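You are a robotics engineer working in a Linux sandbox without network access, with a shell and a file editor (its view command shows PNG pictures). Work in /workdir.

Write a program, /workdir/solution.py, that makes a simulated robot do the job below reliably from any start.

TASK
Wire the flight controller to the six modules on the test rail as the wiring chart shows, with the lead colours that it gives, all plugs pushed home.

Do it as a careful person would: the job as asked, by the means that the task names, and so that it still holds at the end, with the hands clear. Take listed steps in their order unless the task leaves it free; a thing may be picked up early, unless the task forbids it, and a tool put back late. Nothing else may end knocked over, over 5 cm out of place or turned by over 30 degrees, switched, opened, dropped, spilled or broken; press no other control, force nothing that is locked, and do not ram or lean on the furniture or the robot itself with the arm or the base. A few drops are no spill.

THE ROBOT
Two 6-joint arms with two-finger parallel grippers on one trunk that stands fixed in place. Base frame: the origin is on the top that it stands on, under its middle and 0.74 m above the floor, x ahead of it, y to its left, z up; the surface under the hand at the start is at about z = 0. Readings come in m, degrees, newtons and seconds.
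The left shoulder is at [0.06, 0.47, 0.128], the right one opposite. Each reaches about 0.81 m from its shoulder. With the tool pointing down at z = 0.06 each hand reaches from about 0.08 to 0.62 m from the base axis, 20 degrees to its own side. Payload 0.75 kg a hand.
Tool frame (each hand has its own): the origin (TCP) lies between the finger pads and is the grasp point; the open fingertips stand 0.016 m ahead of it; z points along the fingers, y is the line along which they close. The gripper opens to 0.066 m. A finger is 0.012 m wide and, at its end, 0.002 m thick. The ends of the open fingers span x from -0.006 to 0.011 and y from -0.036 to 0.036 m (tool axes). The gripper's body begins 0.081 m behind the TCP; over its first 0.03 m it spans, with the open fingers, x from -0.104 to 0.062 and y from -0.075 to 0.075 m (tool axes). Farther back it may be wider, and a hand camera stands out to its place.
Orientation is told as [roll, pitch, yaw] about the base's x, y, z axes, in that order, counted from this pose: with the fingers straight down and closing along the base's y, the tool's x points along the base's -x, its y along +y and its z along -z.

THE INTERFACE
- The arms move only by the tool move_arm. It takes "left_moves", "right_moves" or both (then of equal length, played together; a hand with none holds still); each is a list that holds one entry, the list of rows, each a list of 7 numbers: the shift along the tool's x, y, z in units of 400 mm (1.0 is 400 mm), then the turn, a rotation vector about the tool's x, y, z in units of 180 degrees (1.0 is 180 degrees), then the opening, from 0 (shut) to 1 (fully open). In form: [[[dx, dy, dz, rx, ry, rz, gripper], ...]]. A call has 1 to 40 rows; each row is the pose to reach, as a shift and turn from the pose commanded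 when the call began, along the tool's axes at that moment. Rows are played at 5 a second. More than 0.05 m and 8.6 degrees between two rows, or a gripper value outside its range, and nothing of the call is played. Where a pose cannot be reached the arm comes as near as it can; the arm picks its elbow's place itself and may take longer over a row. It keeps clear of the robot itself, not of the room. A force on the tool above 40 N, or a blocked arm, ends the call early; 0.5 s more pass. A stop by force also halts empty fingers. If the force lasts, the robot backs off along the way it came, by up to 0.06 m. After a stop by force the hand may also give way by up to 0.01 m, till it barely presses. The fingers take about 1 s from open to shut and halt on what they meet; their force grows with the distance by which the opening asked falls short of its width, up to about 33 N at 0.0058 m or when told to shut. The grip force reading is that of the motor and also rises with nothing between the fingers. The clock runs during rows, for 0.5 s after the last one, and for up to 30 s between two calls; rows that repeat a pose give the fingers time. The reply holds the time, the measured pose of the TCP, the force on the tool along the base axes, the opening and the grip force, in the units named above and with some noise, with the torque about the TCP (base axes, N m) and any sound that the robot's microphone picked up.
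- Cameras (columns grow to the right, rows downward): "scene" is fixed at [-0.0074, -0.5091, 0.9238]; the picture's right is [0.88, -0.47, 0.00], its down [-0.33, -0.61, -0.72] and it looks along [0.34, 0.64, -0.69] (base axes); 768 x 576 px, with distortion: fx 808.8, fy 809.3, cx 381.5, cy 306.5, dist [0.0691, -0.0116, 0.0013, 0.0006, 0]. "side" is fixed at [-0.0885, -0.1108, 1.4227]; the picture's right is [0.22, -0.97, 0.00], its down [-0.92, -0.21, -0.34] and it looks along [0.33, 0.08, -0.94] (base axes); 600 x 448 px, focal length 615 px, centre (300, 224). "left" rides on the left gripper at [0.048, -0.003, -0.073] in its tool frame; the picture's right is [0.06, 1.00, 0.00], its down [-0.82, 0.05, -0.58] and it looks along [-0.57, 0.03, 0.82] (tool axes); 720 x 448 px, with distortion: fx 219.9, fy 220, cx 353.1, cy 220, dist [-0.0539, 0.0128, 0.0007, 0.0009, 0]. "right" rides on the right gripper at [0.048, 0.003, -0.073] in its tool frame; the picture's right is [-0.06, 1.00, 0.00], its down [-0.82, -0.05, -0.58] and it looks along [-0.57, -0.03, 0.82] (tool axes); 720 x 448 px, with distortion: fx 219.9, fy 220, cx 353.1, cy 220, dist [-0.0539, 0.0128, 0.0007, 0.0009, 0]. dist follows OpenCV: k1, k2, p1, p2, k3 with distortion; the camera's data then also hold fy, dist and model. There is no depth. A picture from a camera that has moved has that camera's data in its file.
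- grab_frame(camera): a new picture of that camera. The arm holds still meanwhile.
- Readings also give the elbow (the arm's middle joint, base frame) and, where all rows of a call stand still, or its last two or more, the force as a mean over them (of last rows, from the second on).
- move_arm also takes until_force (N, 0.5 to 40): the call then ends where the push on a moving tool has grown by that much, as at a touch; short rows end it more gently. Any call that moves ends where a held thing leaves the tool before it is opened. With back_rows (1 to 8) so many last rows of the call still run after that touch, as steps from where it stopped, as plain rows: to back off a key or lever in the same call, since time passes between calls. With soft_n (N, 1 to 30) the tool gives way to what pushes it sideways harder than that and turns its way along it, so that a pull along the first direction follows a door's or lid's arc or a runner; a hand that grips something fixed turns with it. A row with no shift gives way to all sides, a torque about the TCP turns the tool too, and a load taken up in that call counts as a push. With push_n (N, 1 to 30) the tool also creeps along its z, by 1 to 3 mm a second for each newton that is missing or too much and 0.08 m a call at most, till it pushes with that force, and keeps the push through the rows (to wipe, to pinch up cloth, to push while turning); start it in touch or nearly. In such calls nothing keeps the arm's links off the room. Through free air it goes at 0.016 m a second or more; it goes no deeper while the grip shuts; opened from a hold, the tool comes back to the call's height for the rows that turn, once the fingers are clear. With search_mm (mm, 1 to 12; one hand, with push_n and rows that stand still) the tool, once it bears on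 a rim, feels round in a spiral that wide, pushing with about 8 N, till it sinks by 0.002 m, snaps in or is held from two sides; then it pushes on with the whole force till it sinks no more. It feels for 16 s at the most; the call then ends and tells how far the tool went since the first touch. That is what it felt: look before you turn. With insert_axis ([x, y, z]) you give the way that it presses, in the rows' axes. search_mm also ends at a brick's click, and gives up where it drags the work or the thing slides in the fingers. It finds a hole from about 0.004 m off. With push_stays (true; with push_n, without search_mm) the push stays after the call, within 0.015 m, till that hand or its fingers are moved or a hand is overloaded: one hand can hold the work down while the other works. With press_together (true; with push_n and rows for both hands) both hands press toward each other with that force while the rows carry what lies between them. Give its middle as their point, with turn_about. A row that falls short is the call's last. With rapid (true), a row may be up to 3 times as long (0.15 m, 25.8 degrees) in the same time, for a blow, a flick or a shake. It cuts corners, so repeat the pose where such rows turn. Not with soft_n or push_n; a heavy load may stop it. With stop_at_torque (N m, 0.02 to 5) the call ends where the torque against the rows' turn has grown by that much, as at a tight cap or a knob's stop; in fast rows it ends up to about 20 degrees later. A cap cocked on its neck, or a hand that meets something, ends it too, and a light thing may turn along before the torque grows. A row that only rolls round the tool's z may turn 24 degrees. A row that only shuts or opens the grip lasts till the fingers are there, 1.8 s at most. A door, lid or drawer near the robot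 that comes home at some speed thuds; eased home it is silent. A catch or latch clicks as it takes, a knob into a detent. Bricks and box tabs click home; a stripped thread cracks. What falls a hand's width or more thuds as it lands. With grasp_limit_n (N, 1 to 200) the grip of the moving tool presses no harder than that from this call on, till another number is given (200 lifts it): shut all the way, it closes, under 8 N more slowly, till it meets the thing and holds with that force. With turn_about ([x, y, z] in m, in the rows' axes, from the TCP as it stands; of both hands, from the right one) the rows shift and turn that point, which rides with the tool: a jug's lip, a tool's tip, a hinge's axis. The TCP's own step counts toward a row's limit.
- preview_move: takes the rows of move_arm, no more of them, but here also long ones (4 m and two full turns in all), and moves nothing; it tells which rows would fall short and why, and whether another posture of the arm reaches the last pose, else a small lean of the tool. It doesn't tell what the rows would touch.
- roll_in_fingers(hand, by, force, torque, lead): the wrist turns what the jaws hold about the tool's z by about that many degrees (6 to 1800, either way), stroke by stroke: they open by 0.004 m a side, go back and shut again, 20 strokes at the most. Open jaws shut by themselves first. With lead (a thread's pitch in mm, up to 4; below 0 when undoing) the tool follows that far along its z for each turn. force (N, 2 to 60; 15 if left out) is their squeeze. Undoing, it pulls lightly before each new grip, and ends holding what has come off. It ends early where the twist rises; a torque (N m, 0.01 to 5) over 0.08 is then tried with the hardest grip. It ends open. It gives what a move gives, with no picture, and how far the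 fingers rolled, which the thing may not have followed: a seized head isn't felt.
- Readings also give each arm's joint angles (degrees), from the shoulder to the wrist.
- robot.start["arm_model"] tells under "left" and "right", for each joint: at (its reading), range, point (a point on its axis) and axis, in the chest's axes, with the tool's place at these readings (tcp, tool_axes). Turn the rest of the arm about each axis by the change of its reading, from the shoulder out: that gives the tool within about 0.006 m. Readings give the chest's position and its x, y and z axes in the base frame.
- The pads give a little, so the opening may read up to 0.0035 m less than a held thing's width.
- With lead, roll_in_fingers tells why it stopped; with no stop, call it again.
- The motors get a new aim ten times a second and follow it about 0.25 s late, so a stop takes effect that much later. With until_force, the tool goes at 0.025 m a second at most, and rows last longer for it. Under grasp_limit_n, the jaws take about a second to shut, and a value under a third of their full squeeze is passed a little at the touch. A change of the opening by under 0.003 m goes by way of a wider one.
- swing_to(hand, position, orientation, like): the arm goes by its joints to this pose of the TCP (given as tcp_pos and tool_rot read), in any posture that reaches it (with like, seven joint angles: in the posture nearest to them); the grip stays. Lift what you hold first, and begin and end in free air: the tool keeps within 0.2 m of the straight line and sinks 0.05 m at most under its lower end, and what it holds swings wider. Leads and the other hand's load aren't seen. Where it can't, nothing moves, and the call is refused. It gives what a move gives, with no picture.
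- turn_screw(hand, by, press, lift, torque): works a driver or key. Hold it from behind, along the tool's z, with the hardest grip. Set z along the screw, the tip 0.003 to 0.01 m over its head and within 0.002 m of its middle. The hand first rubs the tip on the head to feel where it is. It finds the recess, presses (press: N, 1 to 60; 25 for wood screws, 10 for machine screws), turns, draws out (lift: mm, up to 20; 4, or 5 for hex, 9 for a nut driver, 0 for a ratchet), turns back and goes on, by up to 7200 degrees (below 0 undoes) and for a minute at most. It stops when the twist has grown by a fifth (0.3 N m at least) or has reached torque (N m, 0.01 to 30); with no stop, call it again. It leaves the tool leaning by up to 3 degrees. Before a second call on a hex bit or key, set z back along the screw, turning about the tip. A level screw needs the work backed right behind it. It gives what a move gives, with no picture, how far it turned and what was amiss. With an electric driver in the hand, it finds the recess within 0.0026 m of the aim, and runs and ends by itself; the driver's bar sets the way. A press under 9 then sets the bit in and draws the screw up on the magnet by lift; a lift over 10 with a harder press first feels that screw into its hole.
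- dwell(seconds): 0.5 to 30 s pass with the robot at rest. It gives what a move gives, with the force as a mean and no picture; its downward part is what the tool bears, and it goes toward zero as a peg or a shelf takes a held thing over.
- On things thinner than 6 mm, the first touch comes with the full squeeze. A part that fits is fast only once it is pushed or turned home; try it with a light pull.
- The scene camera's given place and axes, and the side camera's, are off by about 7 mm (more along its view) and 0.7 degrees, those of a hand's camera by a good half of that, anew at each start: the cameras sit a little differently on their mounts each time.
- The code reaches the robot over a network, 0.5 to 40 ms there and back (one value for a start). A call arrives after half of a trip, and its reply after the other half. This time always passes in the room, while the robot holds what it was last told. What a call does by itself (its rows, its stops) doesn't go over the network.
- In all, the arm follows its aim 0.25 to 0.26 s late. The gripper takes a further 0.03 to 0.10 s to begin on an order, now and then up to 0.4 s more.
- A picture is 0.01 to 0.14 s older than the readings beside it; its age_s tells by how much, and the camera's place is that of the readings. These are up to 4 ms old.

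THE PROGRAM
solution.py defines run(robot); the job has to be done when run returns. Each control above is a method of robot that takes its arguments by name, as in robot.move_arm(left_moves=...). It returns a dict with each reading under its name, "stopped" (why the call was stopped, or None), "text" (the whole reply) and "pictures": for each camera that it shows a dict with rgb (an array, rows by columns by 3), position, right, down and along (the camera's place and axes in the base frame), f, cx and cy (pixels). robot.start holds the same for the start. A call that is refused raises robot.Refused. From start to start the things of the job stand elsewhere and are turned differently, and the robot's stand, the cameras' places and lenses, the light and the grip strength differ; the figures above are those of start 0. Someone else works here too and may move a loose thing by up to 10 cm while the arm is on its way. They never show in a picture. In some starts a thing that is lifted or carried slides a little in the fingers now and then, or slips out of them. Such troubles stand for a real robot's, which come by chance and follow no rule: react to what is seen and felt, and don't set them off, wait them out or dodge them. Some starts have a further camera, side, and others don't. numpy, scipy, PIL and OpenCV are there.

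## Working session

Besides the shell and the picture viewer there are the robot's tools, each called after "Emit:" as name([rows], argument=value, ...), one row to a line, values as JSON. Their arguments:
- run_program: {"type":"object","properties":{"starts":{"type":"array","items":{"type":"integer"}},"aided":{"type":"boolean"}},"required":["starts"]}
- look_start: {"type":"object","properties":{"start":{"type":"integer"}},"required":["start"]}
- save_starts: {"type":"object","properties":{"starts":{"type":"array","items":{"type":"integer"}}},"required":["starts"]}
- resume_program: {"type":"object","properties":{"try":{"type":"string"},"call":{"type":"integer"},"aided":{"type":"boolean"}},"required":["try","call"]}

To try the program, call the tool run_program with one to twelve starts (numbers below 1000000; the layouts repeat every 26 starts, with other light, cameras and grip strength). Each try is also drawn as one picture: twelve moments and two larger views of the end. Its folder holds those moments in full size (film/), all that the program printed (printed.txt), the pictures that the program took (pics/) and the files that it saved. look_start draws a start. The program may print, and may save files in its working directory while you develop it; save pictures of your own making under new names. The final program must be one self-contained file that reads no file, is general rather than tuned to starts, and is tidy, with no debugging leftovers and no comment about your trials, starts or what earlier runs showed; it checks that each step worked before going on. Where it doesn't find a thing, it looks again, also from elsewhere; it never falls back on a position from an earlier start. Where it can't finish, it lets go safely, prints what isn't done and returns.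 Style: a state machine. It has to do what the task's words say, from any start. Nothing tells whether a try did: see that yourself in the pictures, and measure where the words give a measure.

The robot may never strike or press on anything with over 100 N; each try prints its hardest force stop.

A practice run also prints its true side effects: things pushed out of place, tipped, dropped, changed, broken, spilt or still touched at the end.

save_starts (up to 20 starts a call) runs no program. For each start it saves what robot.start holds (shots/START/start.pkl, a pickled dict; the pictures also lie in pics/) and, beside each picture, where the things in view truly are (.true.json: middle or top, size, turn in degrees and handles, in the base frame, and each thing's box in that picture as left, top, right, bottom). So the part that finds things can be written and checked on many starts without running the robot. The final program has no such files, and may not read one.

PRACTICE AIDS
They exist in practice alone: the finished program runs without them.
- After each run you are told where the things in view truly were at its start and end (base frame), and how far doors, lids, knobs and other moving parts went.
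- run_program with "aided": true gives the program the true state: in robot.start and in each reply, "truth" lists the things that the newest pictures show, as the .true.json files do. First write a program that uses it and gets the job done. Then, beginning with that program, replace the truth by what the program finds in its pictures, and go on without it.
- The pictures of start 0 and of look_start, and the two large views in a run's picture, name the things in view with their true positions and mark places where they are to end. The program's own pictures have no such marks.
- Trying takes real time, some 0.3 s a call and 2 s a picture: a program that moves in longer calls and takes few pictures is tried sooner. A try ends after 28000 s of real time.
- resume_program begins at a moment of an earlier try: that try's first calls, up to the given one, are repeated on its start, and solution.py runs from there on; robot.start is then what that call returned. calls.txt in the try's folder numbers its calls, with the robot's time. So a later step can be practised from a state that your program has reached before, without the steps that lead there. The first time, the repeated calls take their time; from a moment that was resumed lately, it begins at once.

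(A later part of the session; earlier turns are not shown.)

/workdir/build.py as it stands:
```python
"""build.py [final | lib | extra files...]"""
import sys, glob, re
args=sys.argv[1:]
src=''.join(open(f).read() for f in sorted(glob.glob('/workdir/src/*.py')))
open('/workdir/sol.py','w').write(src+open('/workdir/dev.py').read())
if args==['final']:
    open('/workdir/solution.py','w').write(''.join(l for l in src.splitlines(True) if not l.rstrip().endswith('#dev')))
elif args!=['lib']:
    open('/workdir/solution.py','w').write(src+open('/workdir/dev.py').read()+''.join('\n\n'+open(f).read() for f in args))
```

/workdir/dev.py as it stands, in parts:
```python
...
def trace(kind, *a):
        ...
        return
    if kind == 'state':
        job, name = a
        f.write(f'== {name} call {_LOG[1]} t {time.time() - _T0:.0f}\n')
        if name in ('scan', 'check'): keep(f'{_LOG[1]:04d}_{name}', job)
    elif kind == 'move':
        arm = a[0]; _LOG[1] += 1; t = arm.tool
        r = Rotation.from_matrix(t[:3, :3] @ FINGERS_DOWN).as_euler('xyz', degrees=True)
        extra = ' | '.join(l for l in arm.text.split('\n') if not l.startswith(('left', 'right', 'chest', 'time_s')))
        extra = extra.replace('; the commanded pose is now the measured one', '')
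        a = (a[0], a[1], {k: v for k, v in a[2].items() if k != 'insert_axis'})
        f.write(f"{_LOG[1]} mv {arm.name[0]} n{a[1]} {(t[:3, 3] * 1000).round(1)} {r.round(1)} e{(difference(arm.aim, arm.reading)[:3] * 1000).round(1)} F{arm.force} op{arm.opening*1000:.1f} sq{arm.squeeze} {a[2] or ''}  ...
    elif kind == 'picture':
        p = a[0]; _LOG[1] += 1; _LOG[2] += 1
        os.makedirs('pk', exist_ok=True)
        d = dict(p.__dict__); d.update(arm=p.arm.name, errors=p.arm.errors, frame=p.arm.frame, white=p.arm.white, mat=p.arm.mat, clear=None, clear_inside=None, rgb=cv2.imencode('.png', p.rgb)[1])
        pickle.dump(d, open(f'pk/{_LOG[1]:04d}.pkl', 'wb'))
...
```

```bash
cd /workdir; python3 build.py final; for d in runs/023_* runs/020_*; do echo $d; grep -E "^# (rail|controller|view missed|calibrate)" $d/log.txt | cut -c1-200; done | head -150
```

```text
runs/023_start104
# calibrate right 7 pics 773 obs med 0.156 dq [-0.   -0.4   0.33 -0.72  1.07 -2.47 -0.11  0.1  -0.08] [ 2.9 -0.8 -3.7]
# controller 0.5865237712860107 [ 0.47008265  0.16174452 -0.        ]
# calibrate right 13 pics 1726 obs med 0.203 dq [ 0.    0.08  0.06 -0.68  1.31 -2.71 -0.08  0.14  0.01] [ 2.1  2.5 -5.7]
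# rail right 51 seen 17 near 17 good rms [0.57 0.72] frame [ 0.4689  0.1893 -0.0004 -0.0027 -0.0033 -0.0072]
# calibrate left 8 pics 1473 obs med 0.185 dq [-0.    0.    0.24 -1.51 -2.11  3.67  0.04  0.08 -0.15] [ 2.  -4.3 -9.2]
# controller 0.8259191513061523 [0.47770086 0.19700921 0.002     ]
# calibrate left 17 pics 3239 obs med 0.241 dq [-0.    0.01  0.29 -1.48 -2.17  3.62  0.15  0.16 -0.21] [ 1.4 -3.6 -8. ]
# rail left 158 seen 45 near 44 good rms [0.67 0.53] frame [ 0.4786  0.197   0.0008 -0.0003 -0.0016  0.0081]
runs/023_start105
# calibrate right 7 pics 631 obs med 0.132 dq [ 0.   -0.23  0.29  0.2  -0.97 -1.09  0.13  0.44  0.28] [-1.4  0.5 -5.8]
# controller 0.5686371326446533 [0.47021122 0.16092157 0.004     ]
# calibrate right 13 pics 1655 obs med 0.154 dq [-0.   -0.14  0.31  0.21 -0.99 -0.98  0.22  0.42  0.29] [-2.4  1.7 -6.6]
# rail right 55 seen 18 near 18 good rms [0.21 0.34] frame [ 0.4737  0.1915  0.0012 -0.0014 -0.0051 -0.0011]
# calibrate left 8 pics 1258 obs med 0.132 dq [ 0.   -0.13 -0.3  -1.64 -1.81  0.83  0.05 -0.4  -0.38] [ 4.8  3.  -1.8]
# controller 0.8271385431289673 [0.48397117 0.19759473 0.002     ]
# calibrate left 17 pics 2641 obs med 0.180 dq [-0.   -0.14 -0.22 -1.6  -1.93  0.73 -0.05 -0.29 -0.33] [ 4.1  2.6 -1.5]
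# rail left 144 seen 42 near 42 good rms [0.35 0.39] frame [ 0.4821  0.1973  0.0035 -0.0029 -0.0063  0.0086]
runs/023_start106
# calibrate right 7 pics 759 obs med 0.132 dq [ 0.    0.54  0.19 -2.43  0.33  1.06 -0.16 -0.46 -0.29] [ 4.1 -2.9 -1. ]
# controller 0.6822124719619751 [ 0.48336994  0.19028988 -0.01      ]
# calibrate right 13 pics 1932 obs med 0.178 dq [ 0.    0.34  0.17 -2.51  0.43  0.98 -0.16 -0.49 -0.2 ] [ 3.6 -2.7 -1.6]
# rail right 76 seen 25 near 25 good rms [0.37 0.53] frame [ 0.4777  0.1851 -0.0025  0.001   0.0078 -0.0144]
# calibrate left 8 pics 1242 obs med 0.152 dq [-0.   -0.37  0.35 -1.02 -1.33 -0.24  0.04 -0.11 -0.03] [-5.6  0.2 -7.5]
# controller 0.8385979533195496 [ 0.47912782  0.19514712 -0.001     ]
# calibrate left 17 pics 2349 obs med 0.173 dq [ 0.   -0.42  0.42 -1.01 -1.39 -0.33  0.01 -0.09 -0.05] [-5.4  0.7 -7.3]
# rail left 143 seen 46 near 46 good rms [0.23 0.4 ] frame [ 0.4762  0.1955  0.0023  0.0002 -0.0056  0.0054]
runs/023_start107
# calibrate right 7 pics 849 obs med 0.137 dq [-0.   -0.69  0.35 -0.85 -3.57  0.95  0.38 -0.41 -0.27] [ 1.5 -1.1  8.8]
# controller 0.8252466320991516 [0.48654257 0.18999489 0.003     ]
# view missed (-0.06, -0.13, 0.09, 25, 30)
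# calibrate right 12 pics 1690 obs med 0.190 dq [-0.   -0.83  0.17 -0.93 -3.44  0.84  0.4  -0.44 -0.2 ] [0.9 0.9 7.4]
# rail right 69 seen 18 near 16 good rms [0.37 0.69] frame [ 0.4869  0.1899  0.009   0.0067 -0.0106 -0.0038]
# calibrate left 8 pics 1149 obs med 0.143 dq [ 0.   -0.27 -0.21 -2.85 -1.96  0.33  0.31 -0.07 -0.04] [-1.7 -1.7  7.5]
# controller 0.8377536535263062 [0.48334001 0.20087897 0.005     ]
# calibrate left 17 pics 2546 obs med 0.206 dq [ 0.   -0.25 -0.3  -2.86 -1.96  0.29  0.38  0.01  0.02] [-1.6 -0.8  8.2]
# rail left 120 seen 45 near 41 good rms [0.62 0.63] frame [ 0.4848  0.2011  0.005  -0.0009 -0.0113  0.012 ]
runs/023_start108
# calibrate right 7 pics 730 obs med 0.125 dq [-0.   -0.17 -0.04 -3.11  0.2   2.11 -0.08 -0.32 -0.1 ] [-1.   3.4 -1. ]
# controller 0.6682546138763428 [0.48904028 0.18834824 0.001     ]
# view missed (-0.06, -0.13, 0.09, 25, 30)
# calibrate right 12 pics 1352 obs med 0.145 dq [-0.   -0.17 -0.05 -3.1   0.19  2.09 -0.05 -0.35 -0.12] [-0.7  3.3 -1.3]
# rail right 57 seen 20 near 20 good rms [0.24 0.15] frame [ 0.4818  0.1834  0.0065  0.0048 -0.008  -0.0162]
# calibrate left 8 pics 1713 obs med 0.135 dq [-0.    0.2   0.24 -1.7   0.91  2.57  0.56  0.02 -0.08] [-0.4 -0.4 -4.3]
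# controller 0.8359584212303162 [ 0.47050139  0.19800626 -0.003     ]
# calibrate left 17 pics 3393 obs med 0.172 dq [ 0.    0.14  0.27 -1.7   0.91  2.53  0.45  0.01 -0.12] [-0.1 -0.4 -4.8]
# rail left 140 seen 45 near 45 good rms [0.28 0.26] frame [ 0.4692  0.1977 -0.0003 -0.0011  0.0014  0.0089]
runs/023_start109
# calibrate right 7 pics 669 obs med 0.124 dq [-0.   -0.2   0.3  -0.36 -1.58 -1.33 -0.26  0.1  -0.04] [ 4.6 -4.8 -0.1]
# controller 0.6659952998161316 [ 0.48096392  0.19379992 -0.001     ]
# view missed (-0.06, -0.13, 0.09, 25, 30)
# calibrate right 12 pics 1419 obs med 0.148 dq [-0.   -0.17  0.31 -0.41 -1.52 -1.29 -0.19  0.11 -0.  ] [ 4.1 -4.3 -0.4]
# rail right 60 seen 22 near 22 good rms [0.25 0.17] frame [ 0.4767  0.1906  0.0014  0.0036  0.0022 -0.0012]
# calibrate left 8 pics 1041 obs med 0.138 dq [ 0.    0.05  0.21  0.69 -0.01  0.69 -0.38 -0.08 -0.02] [-2.9 -1.8 -2.6]
# controller 0.8412449359893799 [ 0.4680932   0.18888279 -0.001     ]
# calibrate left 17 pics 2231 obs med 0.158 dq [-0.   -0.03  0.14  0.67  0.05  0.72 -0.48 -0.08  0.  ] [-1.9 -1.6 -3.1]
# rail left 115 seen 46 near 46 good rms [0.32 0.27] frame [ 0.4697  0.1901 -0.0001  0.0007 -0.0001 -0.0032]
runs/023_start110
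# calibrate right 7 pics 479 obs med 0.140 dq [-0.   -0.1   0.51 -1.18 -1.12  4.01 -0.32  0.12  0.26] [ 0.9 -3.8  3.6]
# controller 0.7292841076850891 [0.47263272 0.18520177 0.003     ]
# calibrate right 13 pics 1398 obs med 0.161 dq [-0.    0.05  0.4  -1.12 -1.1   3.97 -0.26  0.1   0.27] [ 1.2 -3.2  3.7]
# rail right 67 seen 25 near 25 good rms [0.23 0.39] frame [ 0.4772  0.1893  0.     -0.0002 -0.0004 -0.0064]
# calibrate left 8 pics 1255 obs med 0.131 dq [-0.   -0.05  0.06  1.04  0.96 -3.34  0.1  -0.17  0.06] [-1.  -1.5  7.6]
# controller 0.8335378170013428 [ 0.46630658  0.18735052 -0.        ]
# calibrate left 17 pics 2543 obs med 0.150 dq [ 0.   -0.1   0.04  1.05  1.01 -3.4  -0.01 -0.15  0.04] [-0.1 -1.3  7. ]
# rail left 118 seen 44 near 44 good rms [0.24 0.33] frame [ 0.4672  0.1889  0.0011  0.0006 -0.0032 -0.0065]
runs/023_start111
# calibrate right 7 pics 1084 obs med 0.138 dq [ 0.    0.04 -0.42 -1.92  0.19  1.66  0.36 -0.22 -0.08] [0.9 2.5 0.5]
# controller 0.7140048742294312 [ 0.48770143  0.19129109 -0.001     ]
# view missed (-0.06, -0.13, 0.09, 25, 30)
# calibrate right 12 pics 1865 obs med 0.170 dq [-0.    0.07 -0.48 -1.9   0.16  1.6   0.42 -0.17 -0.1 ] [1.1 3.4 0.3]
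# rail right 45 seen 18 near 18 good rms [0.25 0.18] frame [ 0.4805  0.1867  0.0057  0.0017 -0.011  -0.0095]
# calibrate left 8 pics 1414 obs med 0.141 dq [ 0.    0.35 -0.24  2.02 -1.9   0.05  0.28  0.06  0.08] [-1.3  0.3 -7.6]
# controller 0.8136259913444519 [ 0.47833951  0.18676485 -0.003     ]
# calibrate left 17 pics 2858 obs med 0.181 dq [-0.    0.21 -0.24  2.   -1.83  0.11  0.17 -0.01  0.05] [-2.6 -0.7 -7.4]
# rail left 110 seen 47 near 47 good rms [0.39 0.35] frame [ 0.4758  0.1855  0.0003  0.0009 -0.0013 -0.0084]
runs/023_start112
# calibrate right 7 pics 524 obs med 0.146 dq [ 0.   -0.08  0.2   0.88 -0.58 -0.51  0.19  0.21  0.14] [-0.8 -1.1  3.1]
# controller 0.6078884601593018 [ 0.48536269  0.20536072 -0.014     ]
# view missed (-0.06, -0.13, 0.09, 25, 30)
# view missed (-0.04, -0.17, 0.075, 25, 10)
# calibrate right 11 pics 835 obs med 0.170 dq [ 0.   -0.11  0.21  0.9  -0.62 -0.59  0.18  0.22  0.16] [-0.8 -1.   3.4]
# calibrate right 18 pics 2270 obs med 0.167 dq [ 0.   -0.1   0.17  0.88 -0.57 -0.53  0.19  0.24  0.15] [-0.9 -1.1  3.4]
# controller 0.6025975346565247 [ 0.48593868  0.20612121 -0.014     ]
# view missed (-0.06, -0.13, 0.09, 25, 30)
# view missed (-0.04, -0.17, 0.075, 25, 10)
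# calibrate right 22 pics 2607 obs med 0.181 dq [ 0.   -0.15  0.14  0.88 -0.55 -0.59  0.19  0.22  0.19] [-0.8 -1.1  3.4]
# calibrate right 29 pics 4268 obs med 0.183 dq [ 0.   -0.09  0.2   0.88 -0.58 -0.61  0.16  0.21  0.21] [-0.8 -1.4  3.6]
# controller 0.5909770131111145 [ 0.48140063  0.20432    -0.011     ]
# view missed (-0.06, -0.13, 0.09, 25, 30)
# view missed (-0.04, -0.17, 0.075, 25, 10)
# calibrate right 33 pics 4845 obs med 0.186 dq [ 0.   -0.1   0.18  0.88 -0.58 -0.67  0.17  0.17  0.26] [-0.8 -1.3  3.4]
# rail right 127 seen 9 near 9 good rms [0.23 0.23] frame [0.468  0.1302 0.0485 0.6052 0.7486 0.0671]
runs/023_start113
# calibrate right 7 pics 651 obs med 0.130 dq [-0.    0.51 -0.1   1.83 -2.21  3.44  0.08  0.13  0.22] [  3.1   0.  -11.5]
# controller 0.6788253784179688 [ 0.47105551  0.1970385  -0.006     ]
# calibrate right 13 pics 1653 obs med 0.170 dq [-0.    0.34 -0.17  1.78 -2.13  3.43 -0.03  0.11  0.23] [  2.9  -0.4 -12.4]
# rail right 62 seen 25 near 25 good rms [0.39 0.44] frame [ 0.4722  0.1977 -0.0022  0.0014  0.0076  0.0109]
# calibrate left 8 pics 1227 obs med 0.119 dq [-0.   -0.17 -0.21 -0.51 -1.28  1.15  0.32  0.   -0.07] [ 0.8  1.1 -4.1]
# controller 0.859605610370636 [0.47773275 0.19477347 0.003     ]
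# calibrate left 17 pics 2669 obs med 0.147 dq [-0.   -0.25 -0.21 -0.51 -1.28  1.14  0.26 -0.02 -0.06] [-0.4  0.7 -4.2]
# rail left 120 seen 45 near 45 good rms [0.31 0.35] frame [ 0.4779  0.1932  0.0043 -0.0008 -0.0098  0.0015]
runs/023_start114
# calibrate right 7 pics 421 obs med 0.152 dq [-0.   -0.1   0.18  2.95 -2.8   2.61  0.31  0.03  0.11] [ 5.4 -9.1  5.9]
# controller 0.6919398307800293 [ 0.47059095  0.20542945 -0.004     ]
# view missed (-0.06, -0.13, 0.09, 25, 30)
# calibrate right 12 pics 895 obs med 0.192 dq [-0.   -0.28 -0.15  2.78 -2.66  2.75  0.33 -0.06  0.1 ] [ 3.6 -6.3  2.7]
# rail right 94 seen 23 near 21 good rms [0.37 0.57] frame [0.4726 0.2033 0.0045 0.0078 0.0016 0.0163]
# calibrate left 8 pics 1652 obs med 0.133 dq [ 0.   -0.08 -0.15  1.24 -2.93 -3.35  0.33 -0.04  0.15] [-1.6 -0.9 -1.9]
# controller 0.8260747790336609 [0.48294011 0.18647146 0.001     ]
# calibrate left 17 pics 3183 obs med 0.197 dq [-0.   -0.15 -0.21  1.23 -2.88 -3.37  0.37 -0.08  0.13] [-1.1 -0.9 -0.9]
# rail left 119 seen 46 near 46 good rms [0.86 0.66] frame [ 0.4817  0.1875  0.0035  0.0024 -0.0098 -0.0059]
runs/023_start115
# calibrate right 7 pics 729 obs med 0.121 dq [-0.   -0.14  0.66 -2.17 -0.7   3.54  0.11 -0.11  0.1 ] [ 0.3 -4.6  4. ]
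# controller 0.672814130783081 [ 0.48662191  0.19068782 -0.002     ]
# view missed (-0.06, -0.13, 0.09, 25, 30)
# calibrate right 12 pics 1539 obs med 0.158 dq [-0.    0.04  0.49 -2.16 -0.56  3.67  0.12 -0.16  0.04] [ 1.1 -5.4  4.2]
# rail right 56 seen 22 near 22 good rms [0.18 0.32] frame [ 0.4793  0.1862  0.0006  0.0052  0.0069 -0.0124]
# calibrate left 8 pics 1513 obs med 0.139 dq [-0.    0.15  0.05 -0.13 -2.87  2.29 -0.32 -0.05 -0.19] [ 4.  -3.5 -6.8]
# controller 0.8091381192207336 [0.47886621 0.19323476 0.001     ]
# calibrate left 17 pics 3038 obs med 0.182 dq [-0.    0.1   0.11 -0.1  -3.    2.24 -0.37  0.06 -0.14] [ 2.  -3.4 -6. ]
# rail left 138 seen 48 near 48 good rms [0.55 0.29] frame [ 0.4814  0.1917  0.      0.0004 -0.0003  0.0001]
runs/020_start27
# calibrate right 7 pics 1132 obs med 0.141 dq [-0.   -0.1   0.22  0.25 -1.1  -0.8  -0.02  0.06  0.03] [-3.4  0.4  2.9]
# controller 0.6201514005661011 [ 0.48922308  0.20580492 -0.015     ]
# view missed (-0.06, -0.13, 0.09, 25, 30)
# view missed (-0.04, -0.17, 0.075, 25, 10)
# calibrate right 11 pics 1958 obs med 0.185 dq [-0.   -0.02  0.22  0.25 -1.12 -0.85 -0.    0.04  0.09] [-4.   1.1  2.3]
# calibrate right 18 pics 4287 obs med 0.199 dq [-0.   -0.18  0.21  0.26 -1.02 -0.95 -0.06  0.01  0.16] [-4.   1.3  2. ]
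# controller 0.5712025165557861 [0.47276532 0.16337396 0.002     ]
# calibrate right 24 pics 5277 obs med 0.212 dq [-0.   -0.23  0.2   0.25 -1.06 -0.93 -0.05  0.01  0.16] [-3.7  0.9  2.3]
# rail right 97 seen 27 near 27 good rms [0.4  0.33] frame [ 0.4732  0.1935  0.0025  0.0032 -0.0008  0.0026]
# calibrate left 8 pics 885 obs med 0.122 dq [ 0.   -0.06 -0.26 -1.72 -1.84  0.29  0.38  0.16  0.08] [ 1.8 -1.   2.8]
# controller 0.8287785053253174 [0.48564323 0.1993802  0.001     ]
# calibrate left 17 pics 1795 obs med 0.161 dq [-0.   -0.23 -0.13 -1.72 -1.94  0.32  0.12  0.22  0.1 ] [-0.2 -2.1  2.7]
# rail left 132 seen 48 near 48 good rms [0.34 0.26] frame [ 0.4831  0.1976  0.0049 -0.0038 -0.0091  0.0101]
runs/020_start30
# calibrate right 7 pics 398 obs med 0.135 dq [ 0.   -0.27 -0.1  -3.05  0.14  2.38 -0.21 -0.12  0.04] [-0.8 -1.1 -5.1]
# controller 0.5676345229148865 [0.48335343 0.15611381 0.006     ]
# calibrate right 13 pics 1026 obs med 0.147 dq [ 0.   -0.42  0.08 -3.08  0.09  2.43 -0.35 -0.15  0.01] [-0.9 -1.5 -6. ]
# rail right 57 seen 21 near 20 good rms [0.32 0.33] frame [ 0.4817  0.1833  0.0081  0.0071 -0.0083 -0.016 ]
# calibrate left 8 pics 1696 obs med 0.144 dq [ 0.    0.13  0.53 -1.71  0.63  2.64 -0.39 -0.04 -0.12] [-1.5 -2.  -4.9]
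# controller 0.8190069794654846 [ 0.47187026  0.19655902 -0.004     ]
# calibrate left 17 pics 3322 obs med 0.205 dq [-0.    0.04  0.4  -1.78  0.79  2.58 -0.28 -0.03 -0.19] [ 0.2 -2.3 -4.1]
# rail left 165 seen 45 near 40 good rms [0.49 0.78] frame [ 0.4694  0.1979 -0.0006 -0.0028  0.0035  0.0084]
runs/020_start32
# calibrate right 7 pics 824 obs med 0.124 dq [-0.    0.33  0.28 -1.12 -1.08  3.97  0.08 -0.1   0.05] [5.8 2.4 2.4]
# controller 0.8075734972953796 [ 0.47609907  0.18747375 -0.005     ]
# calibrate right 13 pics 2176 obs med 0.160 dq [-0.    0.04  0.47 -1.13 -1.17  3.98 -0.06 -0.1   0.02] [5.8 2.6 2.1]
# rail right 82 seen 25 near 25 good rms [0.16 0.41] frame [ 0.4767  0.1884 -0.0019  0.0004  0.0053 -0.0062]
```

```bash
cd /workdir; grep -h "reach" runs/02[03]_*/log.txt | sed -E 's/^.*sq[-0-9.]+ //' | sed -E 's/[0-9.]+/N/g' | sort | uniq -c | sort -rn | head -20; for d in runs/023_*; do echo $d $(grep -c "out of reach" $d/log.txt); done; grep -h "out of reach" runs/023_*/log.txt | cut -c1-150 | head -60
```

```text
runs/023_start104 0
runs/023_start105 0
runs/023_start106 0
runs/023_start107 0
runs/023_start108 0
runs/023_start109 0
runs/023_start110 0
runs/023_start111 0
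runs/023_start112 0
runs/023_start113 0
runs/023_start114 0
runs/023_start115 0
```

```bash
cd /workdir; for s in 104 105 110; do echo "--- $s"; python3 tl.py 23 $s; done
```

```text
--- 104
66/406s (orange: lift orange l yaw -70 to 45 @-208,84 -336,-311 -200,-175) a0.0,0.99 op2.5/14
89/517s (orange: lift white l yaw -48 to 0 @-218,7 -392,50 -200,50) a0.0015,0.99 op2.1/19 LOST1.6
113/609s (orange: lift red l yaw -30 to -30 @-199,19 -449,3 -250,-112) a0.0,0.87 op2.1/14
137/685s (orange: take orange 5 l 20  @-222,-185 -10,-73) op12.8/33 t IN
174/751s (orange: take orange 10 l 30  @-154,-231 -10,-190) op12.9/33 h0.83 t miss[17.7 -7.5 3.4] h0.14 !!plug didn't go in lay_down
216/862s (orange: take orange 10 l 30  @-52,-154 -10,-190) op12.5/33 h0.69 t IN
253/944s (white: lift blue l yaw -80 to 0 @-261,-39 -254,150 -62,150) a0.0005,0.98 op2.1/13
277/1016s (white: lift red l yaw -12 to 30 @-340,-93 -349,-315 -150,-200) a-0.001,0.86 op2.4/14
301/1082s (white: take white 0 l 20  @-215,83 -10,73) op12.7/33 h0.56 t t t IN
349/1176s (white: take white 9 l 20  @-188,-32 -10,-135) op12.8/32 h0.82 t t IN
392/1269s (blue: lift green l yaw 54 to 0 @-190,328 -379,0 -187,0) a0.0025,0.99 op2.4/14
416/1339s (blue: take blue 6 l 20  @-82,179 -10,245) op12.9/33 t t IN
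459/1417s (blue: take blue 4 l 20  @-79,120 -10,-44) op13.0/33 t IN
494/1493s (green: take green 3 l 20  @-208,-21 -10,-14) op12.6/33 t IN
531/1572s (green: take green 8 l 20  @-188,77 -10,135) op13.0/33 t IN
567/1642s (yellow: lift yellow l yaw -52 to 0 @-49,-254 -404,75 -212,75) a0.002,0.94 op2.3/14
591/1704s (yellow: take yellow 1 l 20  @-275,46 -10,44) op12.9/33 t IN
628/1782s (yellow: take yellow 7 l 20  @-230,115 -10,190) op12.6/33 h0.83 t IN
665/1857s (red: lift red l yaw -134 to 30 @-309,-195 -349,-315 -150,-200) a0.0,0.86 op2.3/14
689/1931s (red: take red 11 r 20  @-187,-252 -10,-245) !!plug lies on side or under a cable
705/1967s (red: lift red r yaw 47 to 0 @-298,-355 -304,-225 -112,-225) a-0.0015,0.69 op0.4/21 !!bad cable alone
728/2013s (red: lift red r yaw 149 to 0 @-317,-357 -312,-225 -100,-225) a0.0015,0.93 op1.9/14
754/2083s (red: take red 11 r 20  @-152,-248 -10,-245) op12.6/33 h0.8 t t t t IN
810/2233s (red: take red 2 l 20  @-145,-172 -10,14) op15.2/33 !!bad plug squarely
834/2265s (red: lift red l yaw -138 to 0 @-190,-187 -139,-37 -75,-37) a0.0,0.88 op2.1/14
858/2314s (red: lift red l yaw 23 to 0 @-118,-35 -139,-37 -75,-37) a-0.0035,0.91 a-0.0005,0.93 op1.1/12
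884/2446s (red: take red 2 l 20  @-100,-36 -10,14) !!plug lies on side or under a cable
899/2480s (red: lift red l yaw 4 to 0 @-132,-33 -124,-37 -75,-37) a-0.001,0.9 op1.0/28 !!bad cable alone
923/2524s (red: lift red l yaw -127 to 0 @-165,-53 -164,-37 -75,-37) a0.0015,0.84 op0.8/28 !!bad cable alone
944/2570s (red: lift red l yaw -126 to 0 @-176,-68 -184,-37 -75,-37) a0.0025,0.9 op0.7/25 !!bad cable alone
965/2614s (red: lift red l yaw -97 to 0 @-182,-87 -204,-37 -75,-37) a0.0,0.91 op0.6/28 !!bad cable alone
986/2665s (red: lift red l yaw -68 to 0 @-176,-141 -259,-37 -75,-37) a0.0,0.85 op2.7/13 POP
1010/2759s Vred,11,4,-0.0,0.01 (red: take red 2 l 20  @-109,-32 -10,14) op13.0/33 t IN
1068/2896s (red: take red 11 r 30  @-151,-42 -10,-245) op16.0/34 !!bad plug squarely
1094/2960s (red: lift red l yaw -51 to 0 @-189,-57 -196,-187 -87,-187) a0.001,0.88 op2.0/14
1119/3052s (red: take red 11 r 20  @-159,-167 -10,-245) op12.9/33 h0.84 t IN
1156/3148s check finish
--- 105
65/390s (white: lift blue l yaw -96 to 0 @-271,32 -404,63 -212,63) a0.001,0.99 op1.9/14
88/496s (white: lift red l yaw -108 to 45 @-231,-15 -361,-311 -225,-175) a0.001,0.89 op2.0/14
112/569s (white: lift white l yaw -42 to 0 @-248,-271 -229,-37 -37,-37) a0.0005,0.99 op2.1/14
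136/634s (white: take white 9 l 20  @-63,-68 -10,-135) op13.0/29 h0.73 t t IN
179/720s (white: take white 0 l 20  @-54,-15 -10,73) op12.9/29 h0.75 t t IN
220/802s (red: lift yellow l yaw -72 to 0 @-225,-301 -404,-37 -212,-37) a0.0,0.99 op2.3/10
244/863s (red: take red 11 r 20  @-180,-209 -10,-245) op12.9/29 t t t IN
294/954s (red: take red 2 l 0  @-253,-160 -10,14) op12.9/29 t miss[3.4 0. 1.7] t miss[ 5.2 -0.4 -0.6] t miss[ 5.3 -0.4 -0.4] t miss[ 5. -0.7 -0.5] t miss[ 5. -0.5 -0.5] !!plug didn't go in lay_down
380/1187s (red: take red 2 l 20  @-55,-23 -10,14) op12.9/29 t IN
417/1251s (red: take red 2 l 20  @-11,14 -10,14) op12.8/29 POP t t IN
461/1337s (orange: lift orange l yaw -76 to 30 @-232,172 -312,-288 -137,-187) a0.0,0.99 op2.7/12
494/1420s (orange: lift orange l yaw -79 to 30 @-319,-279 -304,-283 -137,-187) a0.0,0.98 op1.9/12
518/1475s (orange: take orange 5 l 20  @-163,-194 -10,-73) op12.6/29 t IN
555/1553s (orange: take orange 10 l 30  @-121,-230 -10,-190) op13.0/29 t t t IN
604/1646s (green: lift green l yaw -31 to -15 @-184,69 -223,187 -37,138) a-0.0005,0.99 op2.5/13
628/1709s (green: take green 3 l 20  @-83,118 -10,-14) op12.8/29 t IN
665/1783s (green: take green 8 l 20  @-71,171 -10,135) op12.9/29 t t IN
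706/1864s (blue: lift yellow l yaw -86 to -15 @-417,-36 -403,-37 -212,-87) a0.0095,1.0 a-0.001,1.0 op0.0/29 !!bad cable alone
729/1914s (blue: lift yellow l yaw -118 to -15 @-413,-18 -422,-31 -212,-87) a0.0075,0.99 a-0.0005,0.98 op0.0/29 !!bad cable alone
752/1960s (blue: lift blue l yaw -82 to 0 @-406,55 -229,213 -37,213) a-0.001,0.98 op2.4/14
776/2031s (blue: take blue 6 l 20  @-59,249 -10,245) op13.1/29 t t t IN
825/2106s (blue: take blue 4 l 20  @-58,178 -10,-44) op12.8/30 t t IN
868/2247s (yellow: lift yellow r yaw 125 to 0 @-421,-52 -319,-262 -112,-262) a-0.0055,0.99 a0.0005,0.99 op0.8/30 !!bad cable alone
892/2289s (yellow: lift yellow r yaw 81 to 0 @-426,-31 -314,-262 -112,-262) a-0.014,0.97 a0.0015,0.95 op0.6/27 !!bad cable alone
917/2400s W (none [])
937/2447s (yellow: lift yellow l yaw -101 to 0 @-428,-31 -397,75 -200,75) a0.01,0.99 a-0.0015,1.0 op0.1/29 !!bad cable alone
959/2494s (yellow: lift yellow l yaw -128 to 0 @-420,-15 -402,75 -200,75) a0.0065,0.99 a-0.0005,0.97 op0.0/29 !!bad cable alone
982/2541s (yellow: lift yellow r yaw 77 to 0 @-432,-29 -317,-250 -125,-250) a-0.0105,0.95 a-0.001,0.94 op1.4/13
1009/2624s (yellow: lift yellow l yaw -92 to 0 @-328,-260 -412,75 -200,75) a0.004,0.99 a-0.001,0.99 op0.4/24 !!bad cable alone
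1033/2678s (yellow: lift yellow l yaw -130 to 0 @-316,-217 -417,75 -200,75) a-0.0015,0.98 op0.2/29 !!bad cable alone
1054/2726s (yellow: lift yellow r yaw 28 to 0 @-306,-205 -330,-275 -100,-275) a0.0,0.98 op1.9/14
1079/2811s (yellow: lift yellow l yaw -50 to 0 @-332,-328 -392,75 -200,75) a0.014,0.99 a-0.002,1.0 op0.0/29 !!bad cable alone
1103/2864s (yellow: lift yellow l yaw -76 to 0 @-339,-313 -412,75 -200,75) a0.0085,0.98 a-0.0015,0.99 op0.1/29 !!bad cable alone
1126/2912s (yellow: lift yellow l yaw -25 to 0 @-326,-342 -412,75 -200,75) a0.0,0.0 !!cable isn't where it was
1140/2943s (yellow: lift yellow l yaw -100 to 0 @-342,-298 -422,75 -200,75) a0.0025,0.99 op0.2/29 !!bad cable alone
1161/2989s (yellow: lift yellow l yaw -120 to 0 @-338,-280 -430,75 -200,75) a-0.001,0.99 op1.0/29 !!bad cable alone
1182/3035s (yellow: lift yellow r yaw 18 to 0 @-306,-337 -330,-275 -100,-275) a0.0,0.97 op1.8/14
1207/3115s (yellow: lift yellow l yaw -134 to 0 @-319,-232 -397,75 -200,75) a-0.0015,0.99 op0.7/26 !!bad cable alone
1229/3159s W (none [])
1248/3196s (yellow: lift yellow l yaw -135 to 0 @-316,-228 -392,75 -200,75) a-0.001,1.0 op1.0/29 !!bad cable alone
1268/3237s (yellow: lift yellow r yaw 25 to 0 @-300,-216 -324,-262 -112,-262) a0.0,0.99 op2.0/14
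1293/3314s (yellow: lift yellow l yaw -90 to 0 @-336,-282 -392,75 -200,75) a0.004,0.98 a-0.0005,0.97 op0.6/29 !!bad cable alone
1317/3366s (yellow: lift yellow l yaw -63 to 0 @-332,-300 -407,75 -200,75) a0.0055,0.95 a-0.0005,0.94 op2.0/13
1343/3446s (yellow: take yellow 1 l 20  @-251,66 -10,44) op13.2/29 t IN
1380/3539s (yellow: take yellow 7 l 20  @-213,139 -10,190) op12.8/30 t t IN
1422/3635s check finish
--- 110
65/410s (white: lift blue l yaw -100 to 0 @-222,92 -417,50 -225,50) a-0.001,0.99 op2.5/11
88/515s (white: lift red l yaw -63 to 60 @-241,-116 -321,-304 -225,-137) a-0.0005,0.95 op2.2/12
112/585s (white: take white 9 l 20  @-111,-156 -10,-135) op12.7/22 t IN
149/659s (white: lift white l yaw -39 to 0 @-75,-108 -101,63 -37,63) a0.001,1.0 op2.1/12
173/718s (white: take white 0 l 20  @-63,69 -10,73) op13.1/22 h0.53 lay_down
200/772s (white: take white 0 l 20  @-49,63 -10,73) op13.3/22 h0.52 lay_down
228/830s (white: take white 0 l 20  @-50,64 -10,73) op12.8/22 h0.55 lay_down
256/882s (white: take white 0 l 20  @-50,64 -10,73) op12.8/22 h0.64 t IN
293/950s (red: lift yellow l yaw -82 to 45 @-206,-263 -323,-73 -187,63) a-0.0005,0.98 op2.2/13
317/1021s (red: take red 11 r 20  @-204,-175 -10,-245) op12.9/22 t t miss[ 1.8 2.6 -7.2] t IN
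372/1138s (red: take red 2 r 20 relay @-254,-135 -10,14) op12.8/22 lay_down
400/1193s (red: take red 2 l 20  @-119,-163 -10,14) op12.9/22 t IN
438/1267s (orange: lift orange l yaw -116 to 30 @-215,158 -308,-286 -137,-187) a-0.0015,0.99 op2.1/12
462/1338s (orange: take orange 5 l 20  @-176,-187 -10,-73) op13.0/22 t IN
499/1414s (orange: take orange 10 l 30  @-120,-232 -10,-190) op12.9/22 t t IN
542/1505s (green: lift green l yaw -40 to 0 @-171,57 -254,138 -62,138) a0.0,0.99 op2.3/12
566/1565s (green: lift yellow l yaw -51 to 15 @-338,-69 -310,-287 -125,-237) a0.005,0.98 a0.0,0.95 op0.2/22 !!bad cable alone
589/1606s (green: lift yellow l yaw -28 to 15 @-324,-82 -320,-290 -125,-237) a0.0055,0.94 a-0.0005,0.95 op0.5/22 !!bad cable alone
612/1645s (green: lift yellow l yaw -89 to -30 @-346,-53 -409,-31 -225,-137) a0.005,0.99 a0.0,0.97 op0.2/22 !!bad cable alone
635/1682s (green: lift green l yaw -78 to 0 @-260,126 -242,138 -50,138) a0.0065,0.98 a-0.0005,0.98 op0.0/22 !!bad cable alone
658/1728s (green: lift green l yaw -116 to 0 @-256,145 -257,138 -50,138) a0.004,1.0 a-0.0005,0.99 op0.9/19 !!bad cable alone
681/1771s (green: lift green l yaw -48 to 0 @-256,110 -267,138 -50,138) a0.0045,0.89 a0.0,0.87 op0.6/22 !!bad cable alone
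704/1814s (green: lift green l yaw 26 to -60 @-244,159 -177,312 -62,113) a0.0,0.97 op2.2/12
728/1874s (green: lift green l yaw 65 to 0 @-210,300 -254,138 -62,138) a-0.0055,0.99 a0.0005,0.99 op0.6/22 !!bad cable alone
751/1923s (green: lift green l yaw 33 to 0 @-201,313 -262,138 -50,138) a-0.005,0.97 a0.0,0.92 op1.9/11
777/1991s (green: lift blue l yaw -68 to 15 @-438,42 -310,-287 -125,-237) a0.0,0.0 !!cable isn't where it was
791/2023s (green: lift blue l yaw -97 to 15 @-439,59 -325,-291 -125,-237) a0.0,0.0 !!cable isn't where it was
805/2053s (green: lift blue l yaw -133 to 15 @-434,76 -320,-290 -125,-237) a0.0,0.0 !!cable isn't where it was
819/2087s (green: lift blue l yaw -47 to 45 @-427,28 -425,75 -275,225) a0.0145,0.84 a0.0,0.83 op2.1/13
845/2195s (green: lift yellow l yaw 7 to 0 @-310,-89 -459,-12 -237,-12) a0.001,0.94 op2.0/12
869/2255s (green: take green 3 l 20  @-86,117 -10,-14) op12.7/22 t IN
905/2315s (green: take green 8 l 20  @-113,174 -10,135) op13.2/22 t t IN
947/2461s (blue: lift blue l yaw -26 to 15 @-417,72 -247,156 -37,213) a0.0,0.95 op0.5/22 !!bad cable alone
968/2503s (blue: lift blue l yaw -13 to 15 @-398,67 -422,78 -200,138) a-0.002,0.99 op1.8/12
992/2577s (blue: lift yellow l yaw 2 to -15 @-425,35 -403,-24 -212,-75) a0.001,0.98 op2.1/12
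1016/2650s (blue: take blue 6 l 20  @-262,148 -10,245) !!the fingers didn't get down beside plug
1038/2690s (blue: take blue 6 l 20  @-262,148 -10,245) !!the fingers didn't get down beside plug
1060/2733s (blue: lift blue l yaw -15 to 0 @-401,62 -430,75 -200,75) a0.0,0.99 op2.5/13
1084/2818s (blue: take blue 4 l 20  @-333,30 -10,-44) !!the fingers didn't get down beside plug
1106/2865s (blue: take blue 4 l 20  @-328,39 -10,-44) !!the fingers didn't get down beside plug
1128/2905s (blue: take blue 4 l 20  @-326,45 -10,-44) !!the fingers didn't get down beside plug
1150/2944s (blue: lift blue l yaw -14 to 0 @-402,64 -430,75 -200,75) a0.0015,0.99 op0.2/0 !!bad cable alone
1171/2986s (yellow: lift yellow l yaw -119 to 15 @-412,-31 -432,-9 -212,50) a0.003,0.99 a-0.0005,0.98 op1.8/12
1197/3066s (yellow: take yellow 7 l 20  @-310,77 -10,190) !!the fingers didn't get down beside plug
1219/3104s (yellow: take yellow 7 l 20  @-311,82 -10,190) !!the fingers didn't get down beside plug
1241/3143s (yellow: take yellow 7 l 20  @-313,87 -10,190) !!the fingers didn't get down beside plug
1263/3178s (yellow: lift yellow l yaw -63 to 0 @-435,-22 -412,50 -200,50) a0.007,0.97 a-0.001,0.96 op1.3/14
1289/3256s (yellow: lift yellow l yaw -73 to 0 @-422,40 -392,63 -200,63) a0.006,0.99 a-0.0005,0.99 op2.0/12
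1315/3329s (yellow: lift yellow l yaw -62 to 0 @-395,39 -407,50 -200,50) a0.0035,0.97 a0.0,0.95 op2.0/13
1341/3411s (yellow: take yellow 1 l 20  @-244,21 -10,44) op13.2/22 t t t t t t t t t t t t t t t t t t t t !!plug didn't go in lay_down
1501/3842s (yellow: take yellow 1 l 20  @-104,85 -10,44) op13.2/22 t IN
1538/3926s (yellow: take yellow 7 l 20  @-213,123 -10,190) op12.9/22 t IN
1575/4013s W (none [])
1594/4048s (blue: take blue 4 l 20  @-307,40 -10,-44) op13.0/22 t IN
1630/4133s (blue: take blue 6 l 20  @-234,114 -10,245) op12.9/22 t IN
1665/4220s check finish
```

```bash
cd /workdir; cat tmp/t_pin.py; sed -i "s/l.startswith(('left', 'right', 'chest', 'time_s'))/l.startswith(('left_', 'right_', 'chest', 'time_s'))/" dev.py; ./py tmp/t_pin.py 23 105:706 105:937 110:566 110:635 110:658 104:923; sed -n '/== pinch call 640/,/== scan/p' runs/023_start110/log.txt | cut -c1-220
```

```text
"""t_pin.py RUN st:call ... : the last overview crop and the pictures of a pinch"""
from off import *
run=int(sys.argv[1]); rows=[]
for a in sys.argv[2:]:
    st,c=map(int,a.split(':'))
    S=states(run,st); k=[i for i,s in enumerate(S) if s[0]=='scan' and s[1]==c][0]
    c0,c1=S[k+1][1],S[k+2][1]
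    fs=[f for f in sorted(glob.glob(rundir(run,st)+'/pk/*.pkl')) if c0<int(f[-8:-4])<=c1]
    ps=[load(f) for f in fs]; ps=[ps[0],ps[-2],ps[-1]]
    row=[]
    for p in ps:
        tip=apply(p.tool,FINGER_END); u=p.project(tip).round().astype(int)
        im=crop(p,u[0]-70,u[1]-70,u[0]+70,u[1]+30,S=2)
        row.append(label(im,f'{st}:{c} z{tip[2]*1000:.1f} op{p.opening*1000:.1f}'))
    rows+=row
sheet('a',rows,6)
```

View /workdir/tmp/a.png

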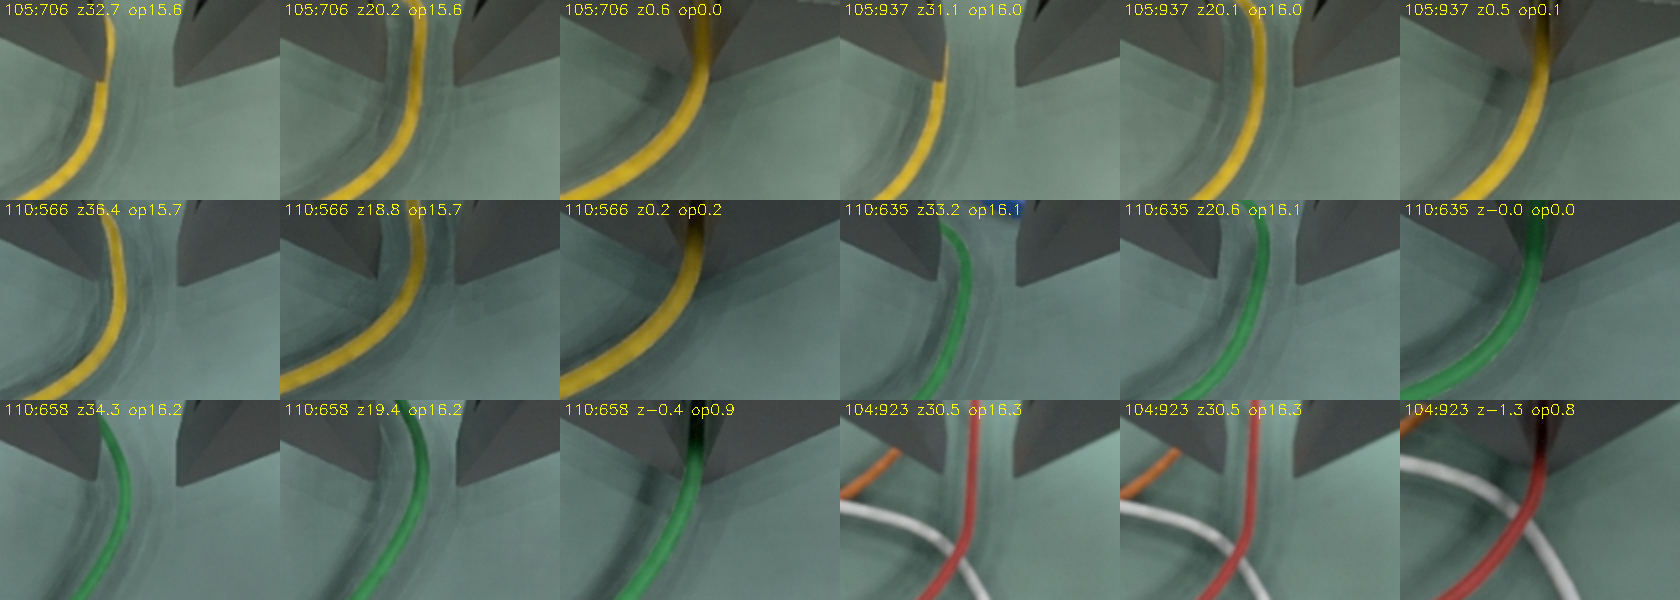

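```bash
cd /workdir; cat tmp/t_ins.py; grep -h "^# held" runs/023_*/log.txt | awk '{print $NF}' | sort -n | head -60 | tr '\n' ' '; echo; awk '/== insert/{f=1} f{print} /== (scan|align)/{f=0}' runs/023_start104/log.txt | sed -n '8,34p' | cut -c1-330; for s in 104 105 106 107 108 109 110 111 113 114 115; do python3 tl.py 23 $s | grep miss | sed "s/^/$s /"; done
```

```text
from off import *
run=int(sys.argv[1]); ims=[]
for st,n in [tuple(map(int,a.split(':'))) for a in sys.argv[2:]]:
    sock=None
    for l in open(rundir(run,st)+'/log.txt'):
        if l.startswith('# step') and 'take' in l: sock=int(l.split()[5])
        if l.startswith(f'{n} pic'): break
    p=pk(run,st,n); c=p.project([0,SOCKET_Y[sock],SOCKET_Z]); S=4; w,h=90,70; o=np.round(c-[w/2,h/2+5]).astype(int)
    im=cv2.resize((255*(p.rgb[o[1]:o[1]+h,o[0]:o[0]+w]/255.)**0.6).astype('u1'),None,fx=S,fy=S,interpolation=cv2.INTER_CUBIC)
    for y in SOCKET_Y:
        q=p.project([(0,y+a*SOCKET_RIM[0]/2,SOCKET_Z+b*SOCKET_RIM[1]/2) for a,b in((1,1),(1,-1),(-1,-1),(-1,1))])
        for r in q: cv2.circle(im,np.round(((r-o+0.5)*S-0.5)*16).astype(int).tolist(),20,(255,0,255),-1,cv2.LINE_AA,4)
    ims.append(label(im[::-1,::-1],f'{st} {n} s{sock}'))
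sheet('b',ims,4)
0.14 0.52 0.53 0.55 0.56 0.62 0.64 0.69 0.72 0.73 0.73 0.73 0.74 0.75 0.75 0.76 0.77 0.8 0.8 0.82 0.83 0.83 0.83 0.84 0.84 0.85 0.85 0.85 0.86 0.86 0.86 0.87 0.87 0.87 0.87 0.87 0.87 0.87 0.87 0.88 0.88 0.88 0.88 0.88 0.88 0.89 0.89 0.89 0.89 0.9 0.9 0.9 0.9 0.9 0.9 0.9 0.9 0.9 0.9 0.9 
174 mv l n4 [-20.5 -69.6  48.6] [  1.9 -17.5  -0.7] e[ 1.8 -5.5 22. ] F[ 2.  -1.6 -2.5] op22.1 sq0.0  
== scan call 174 t 751
== insert call 206 t 815
207 mv l n1 [ -28.3 -191.3   35. ] [ -0.8 -29.6   1.1] e[ 4.3 -2.3  9.6] F[-5.6  7.8 -0.2] op12.9 sq33.2  
# touch [-0.3 -0.9 -0.1]
208 mv l n2 [  -8.5 -198.3   45.8] [ -0.3 -26.   -0.3] e[-14.5   5.5  -1.3] F[-3.   4.3  0.1] op12.9 sq32.9 {'push_n': 15, 'search_mm': 3} the left tool went since the first touch: [0.0188, -0.0047, 0.0119] | stopped in row 2 (left hand): it sank and bears again, or is held from two sides
209 mv l n0 [  -9.3 -197.5   40.5] [  0.1 -25.6  -0.4] e[ 0.8 -0.8  5.3] F[ 0.1 -0.8  1.9] op12.9 sq32.9 {'swing': 1} 
# in 10 left 30 [17.7 -7.5  3.4] False
210 pic left
== withdraw call 210 t 843
211 mv l n6 [ -47.4 -194.2   35.1] [  0.8 -25.9  -0.2] e[-1.3 -5.7 23.8] F[  6.6 -10.5  -0.2] op12.9 sq33.2  
212 pic left
# held [-1.   0.  18.7] [-180.   -38.3  179.9] 0.14
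== drop_off call 212 t 849
# SETBACK orange its plug didn't go in
== lay_down call 212 t 849
213 mv l n8 [ -62.9 -151.2   34.5] [ -0.5 -30.3   0.4] e[ 1.2 -1.9  1.3] F[-0.2 -0.4  4.1] op12.9 sq32.5  
214 mv l n3 [ -61.9 -152.9   34.1] [ -0.5 -31.1  -0.4] e[  0.3   0.4 -11.1] F[-7.6  7.7 17.9] op13.0 sq33.1  
215 mv l n4 [ -63.7 -151.5   18.8] [ -0.  -30.2  -0.5] e[ 2.  -1.   4.1] F[-0.6 -1.2  2.2] op21.9 sq0.1 {'grasp_limit_n': 200} 
216 mv l n4 [ -76.4 -153.3   38.7] [ -0.1 -29.8  -0.3] e[-0.3 -3.1 18.9] F[ 4.3 -6.5 -1.8] op21.9 sq0.1  
== scan call 216 t 862
== insert call 248 t 919
249 mv l n1 [ -26.8 -189.    30.9] [  0.2 -37.2   0.1] e[ 4.  -2.8  9.2] F[-4.7  7.   0.5] op12.5 sq33.2  
# touch [-0.1  1.2 -0.5]
250 mv l n2 [ -19.4 -191.1   30. ] [  1.2 -35.7  -1.5] e[-3.  -0.5 10.2] F[-2.7  7.1 -3. ] op12.5 sq33.4 {'push_n': 15, 'search_mm': 3} the left tool went since the first touch: [0.0062, 0.0005, -0.0012] | heard: snap | stopped in row 2 (left hand): it sank and bears again, or is held from two sides
251 mv l n0 [ -19.3 -191.    29.9] [  1.3 -35.7  -1.6] e[-0.1 -0.1  0.1] F[-0.9  0.9  5.5] op12.5 sq33.3 {'swing': 1} 
# in 10 left 30 [ 7.1 -1.1 -2.2] True
104 174/751s (orange: take orange 10 l 30  @-154,-231 -10,-190) op12.9/33 h0.83 t miss[17.7 -7.5 3.4] h0.14 !!plug didn't go in lay_down
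105 294/954s (red: take red 2 l 0  @-253,-160 -10,14) op12.9/29 t miss[3.4 0. 1.7] t miss[ 5.2 -0.4 -0.6] t miss[ 5.3 -0.4 -0.4] t miss[ 5. -0.7 -0.5] t miss[ 5. -0.5 -0.5] !!plug didn't go in lay_down
106 269/961s (white: take white 9 l 20  @-153,-52 -10,-135) op12.8/26 t miss[ 1.4 -2.1 -5.5] t t miss[ 5. -0.1 -0.8] t miss[-0.1 -1.1 -3.1] !!plug didn't go in lay_down
108 395/1165s (orange: take orange 10 l 30  @-246,-159 -10,-190) op12.7/32 t miss[ 0.4 2.2 -1.2] t IN
110 317/1021s (red: take red 11 r 20  @-204,-175 -10,-245) op12.9/22 t t miss[ 1.8 2.6 -7.2] t IN
115 392/1129s (orange: take orange 10 l 30  @-115,-236 -10,-190) op12.8/29 h0.83 t t miss[ 2.  -8.5 -10.1] t t t t IN
```

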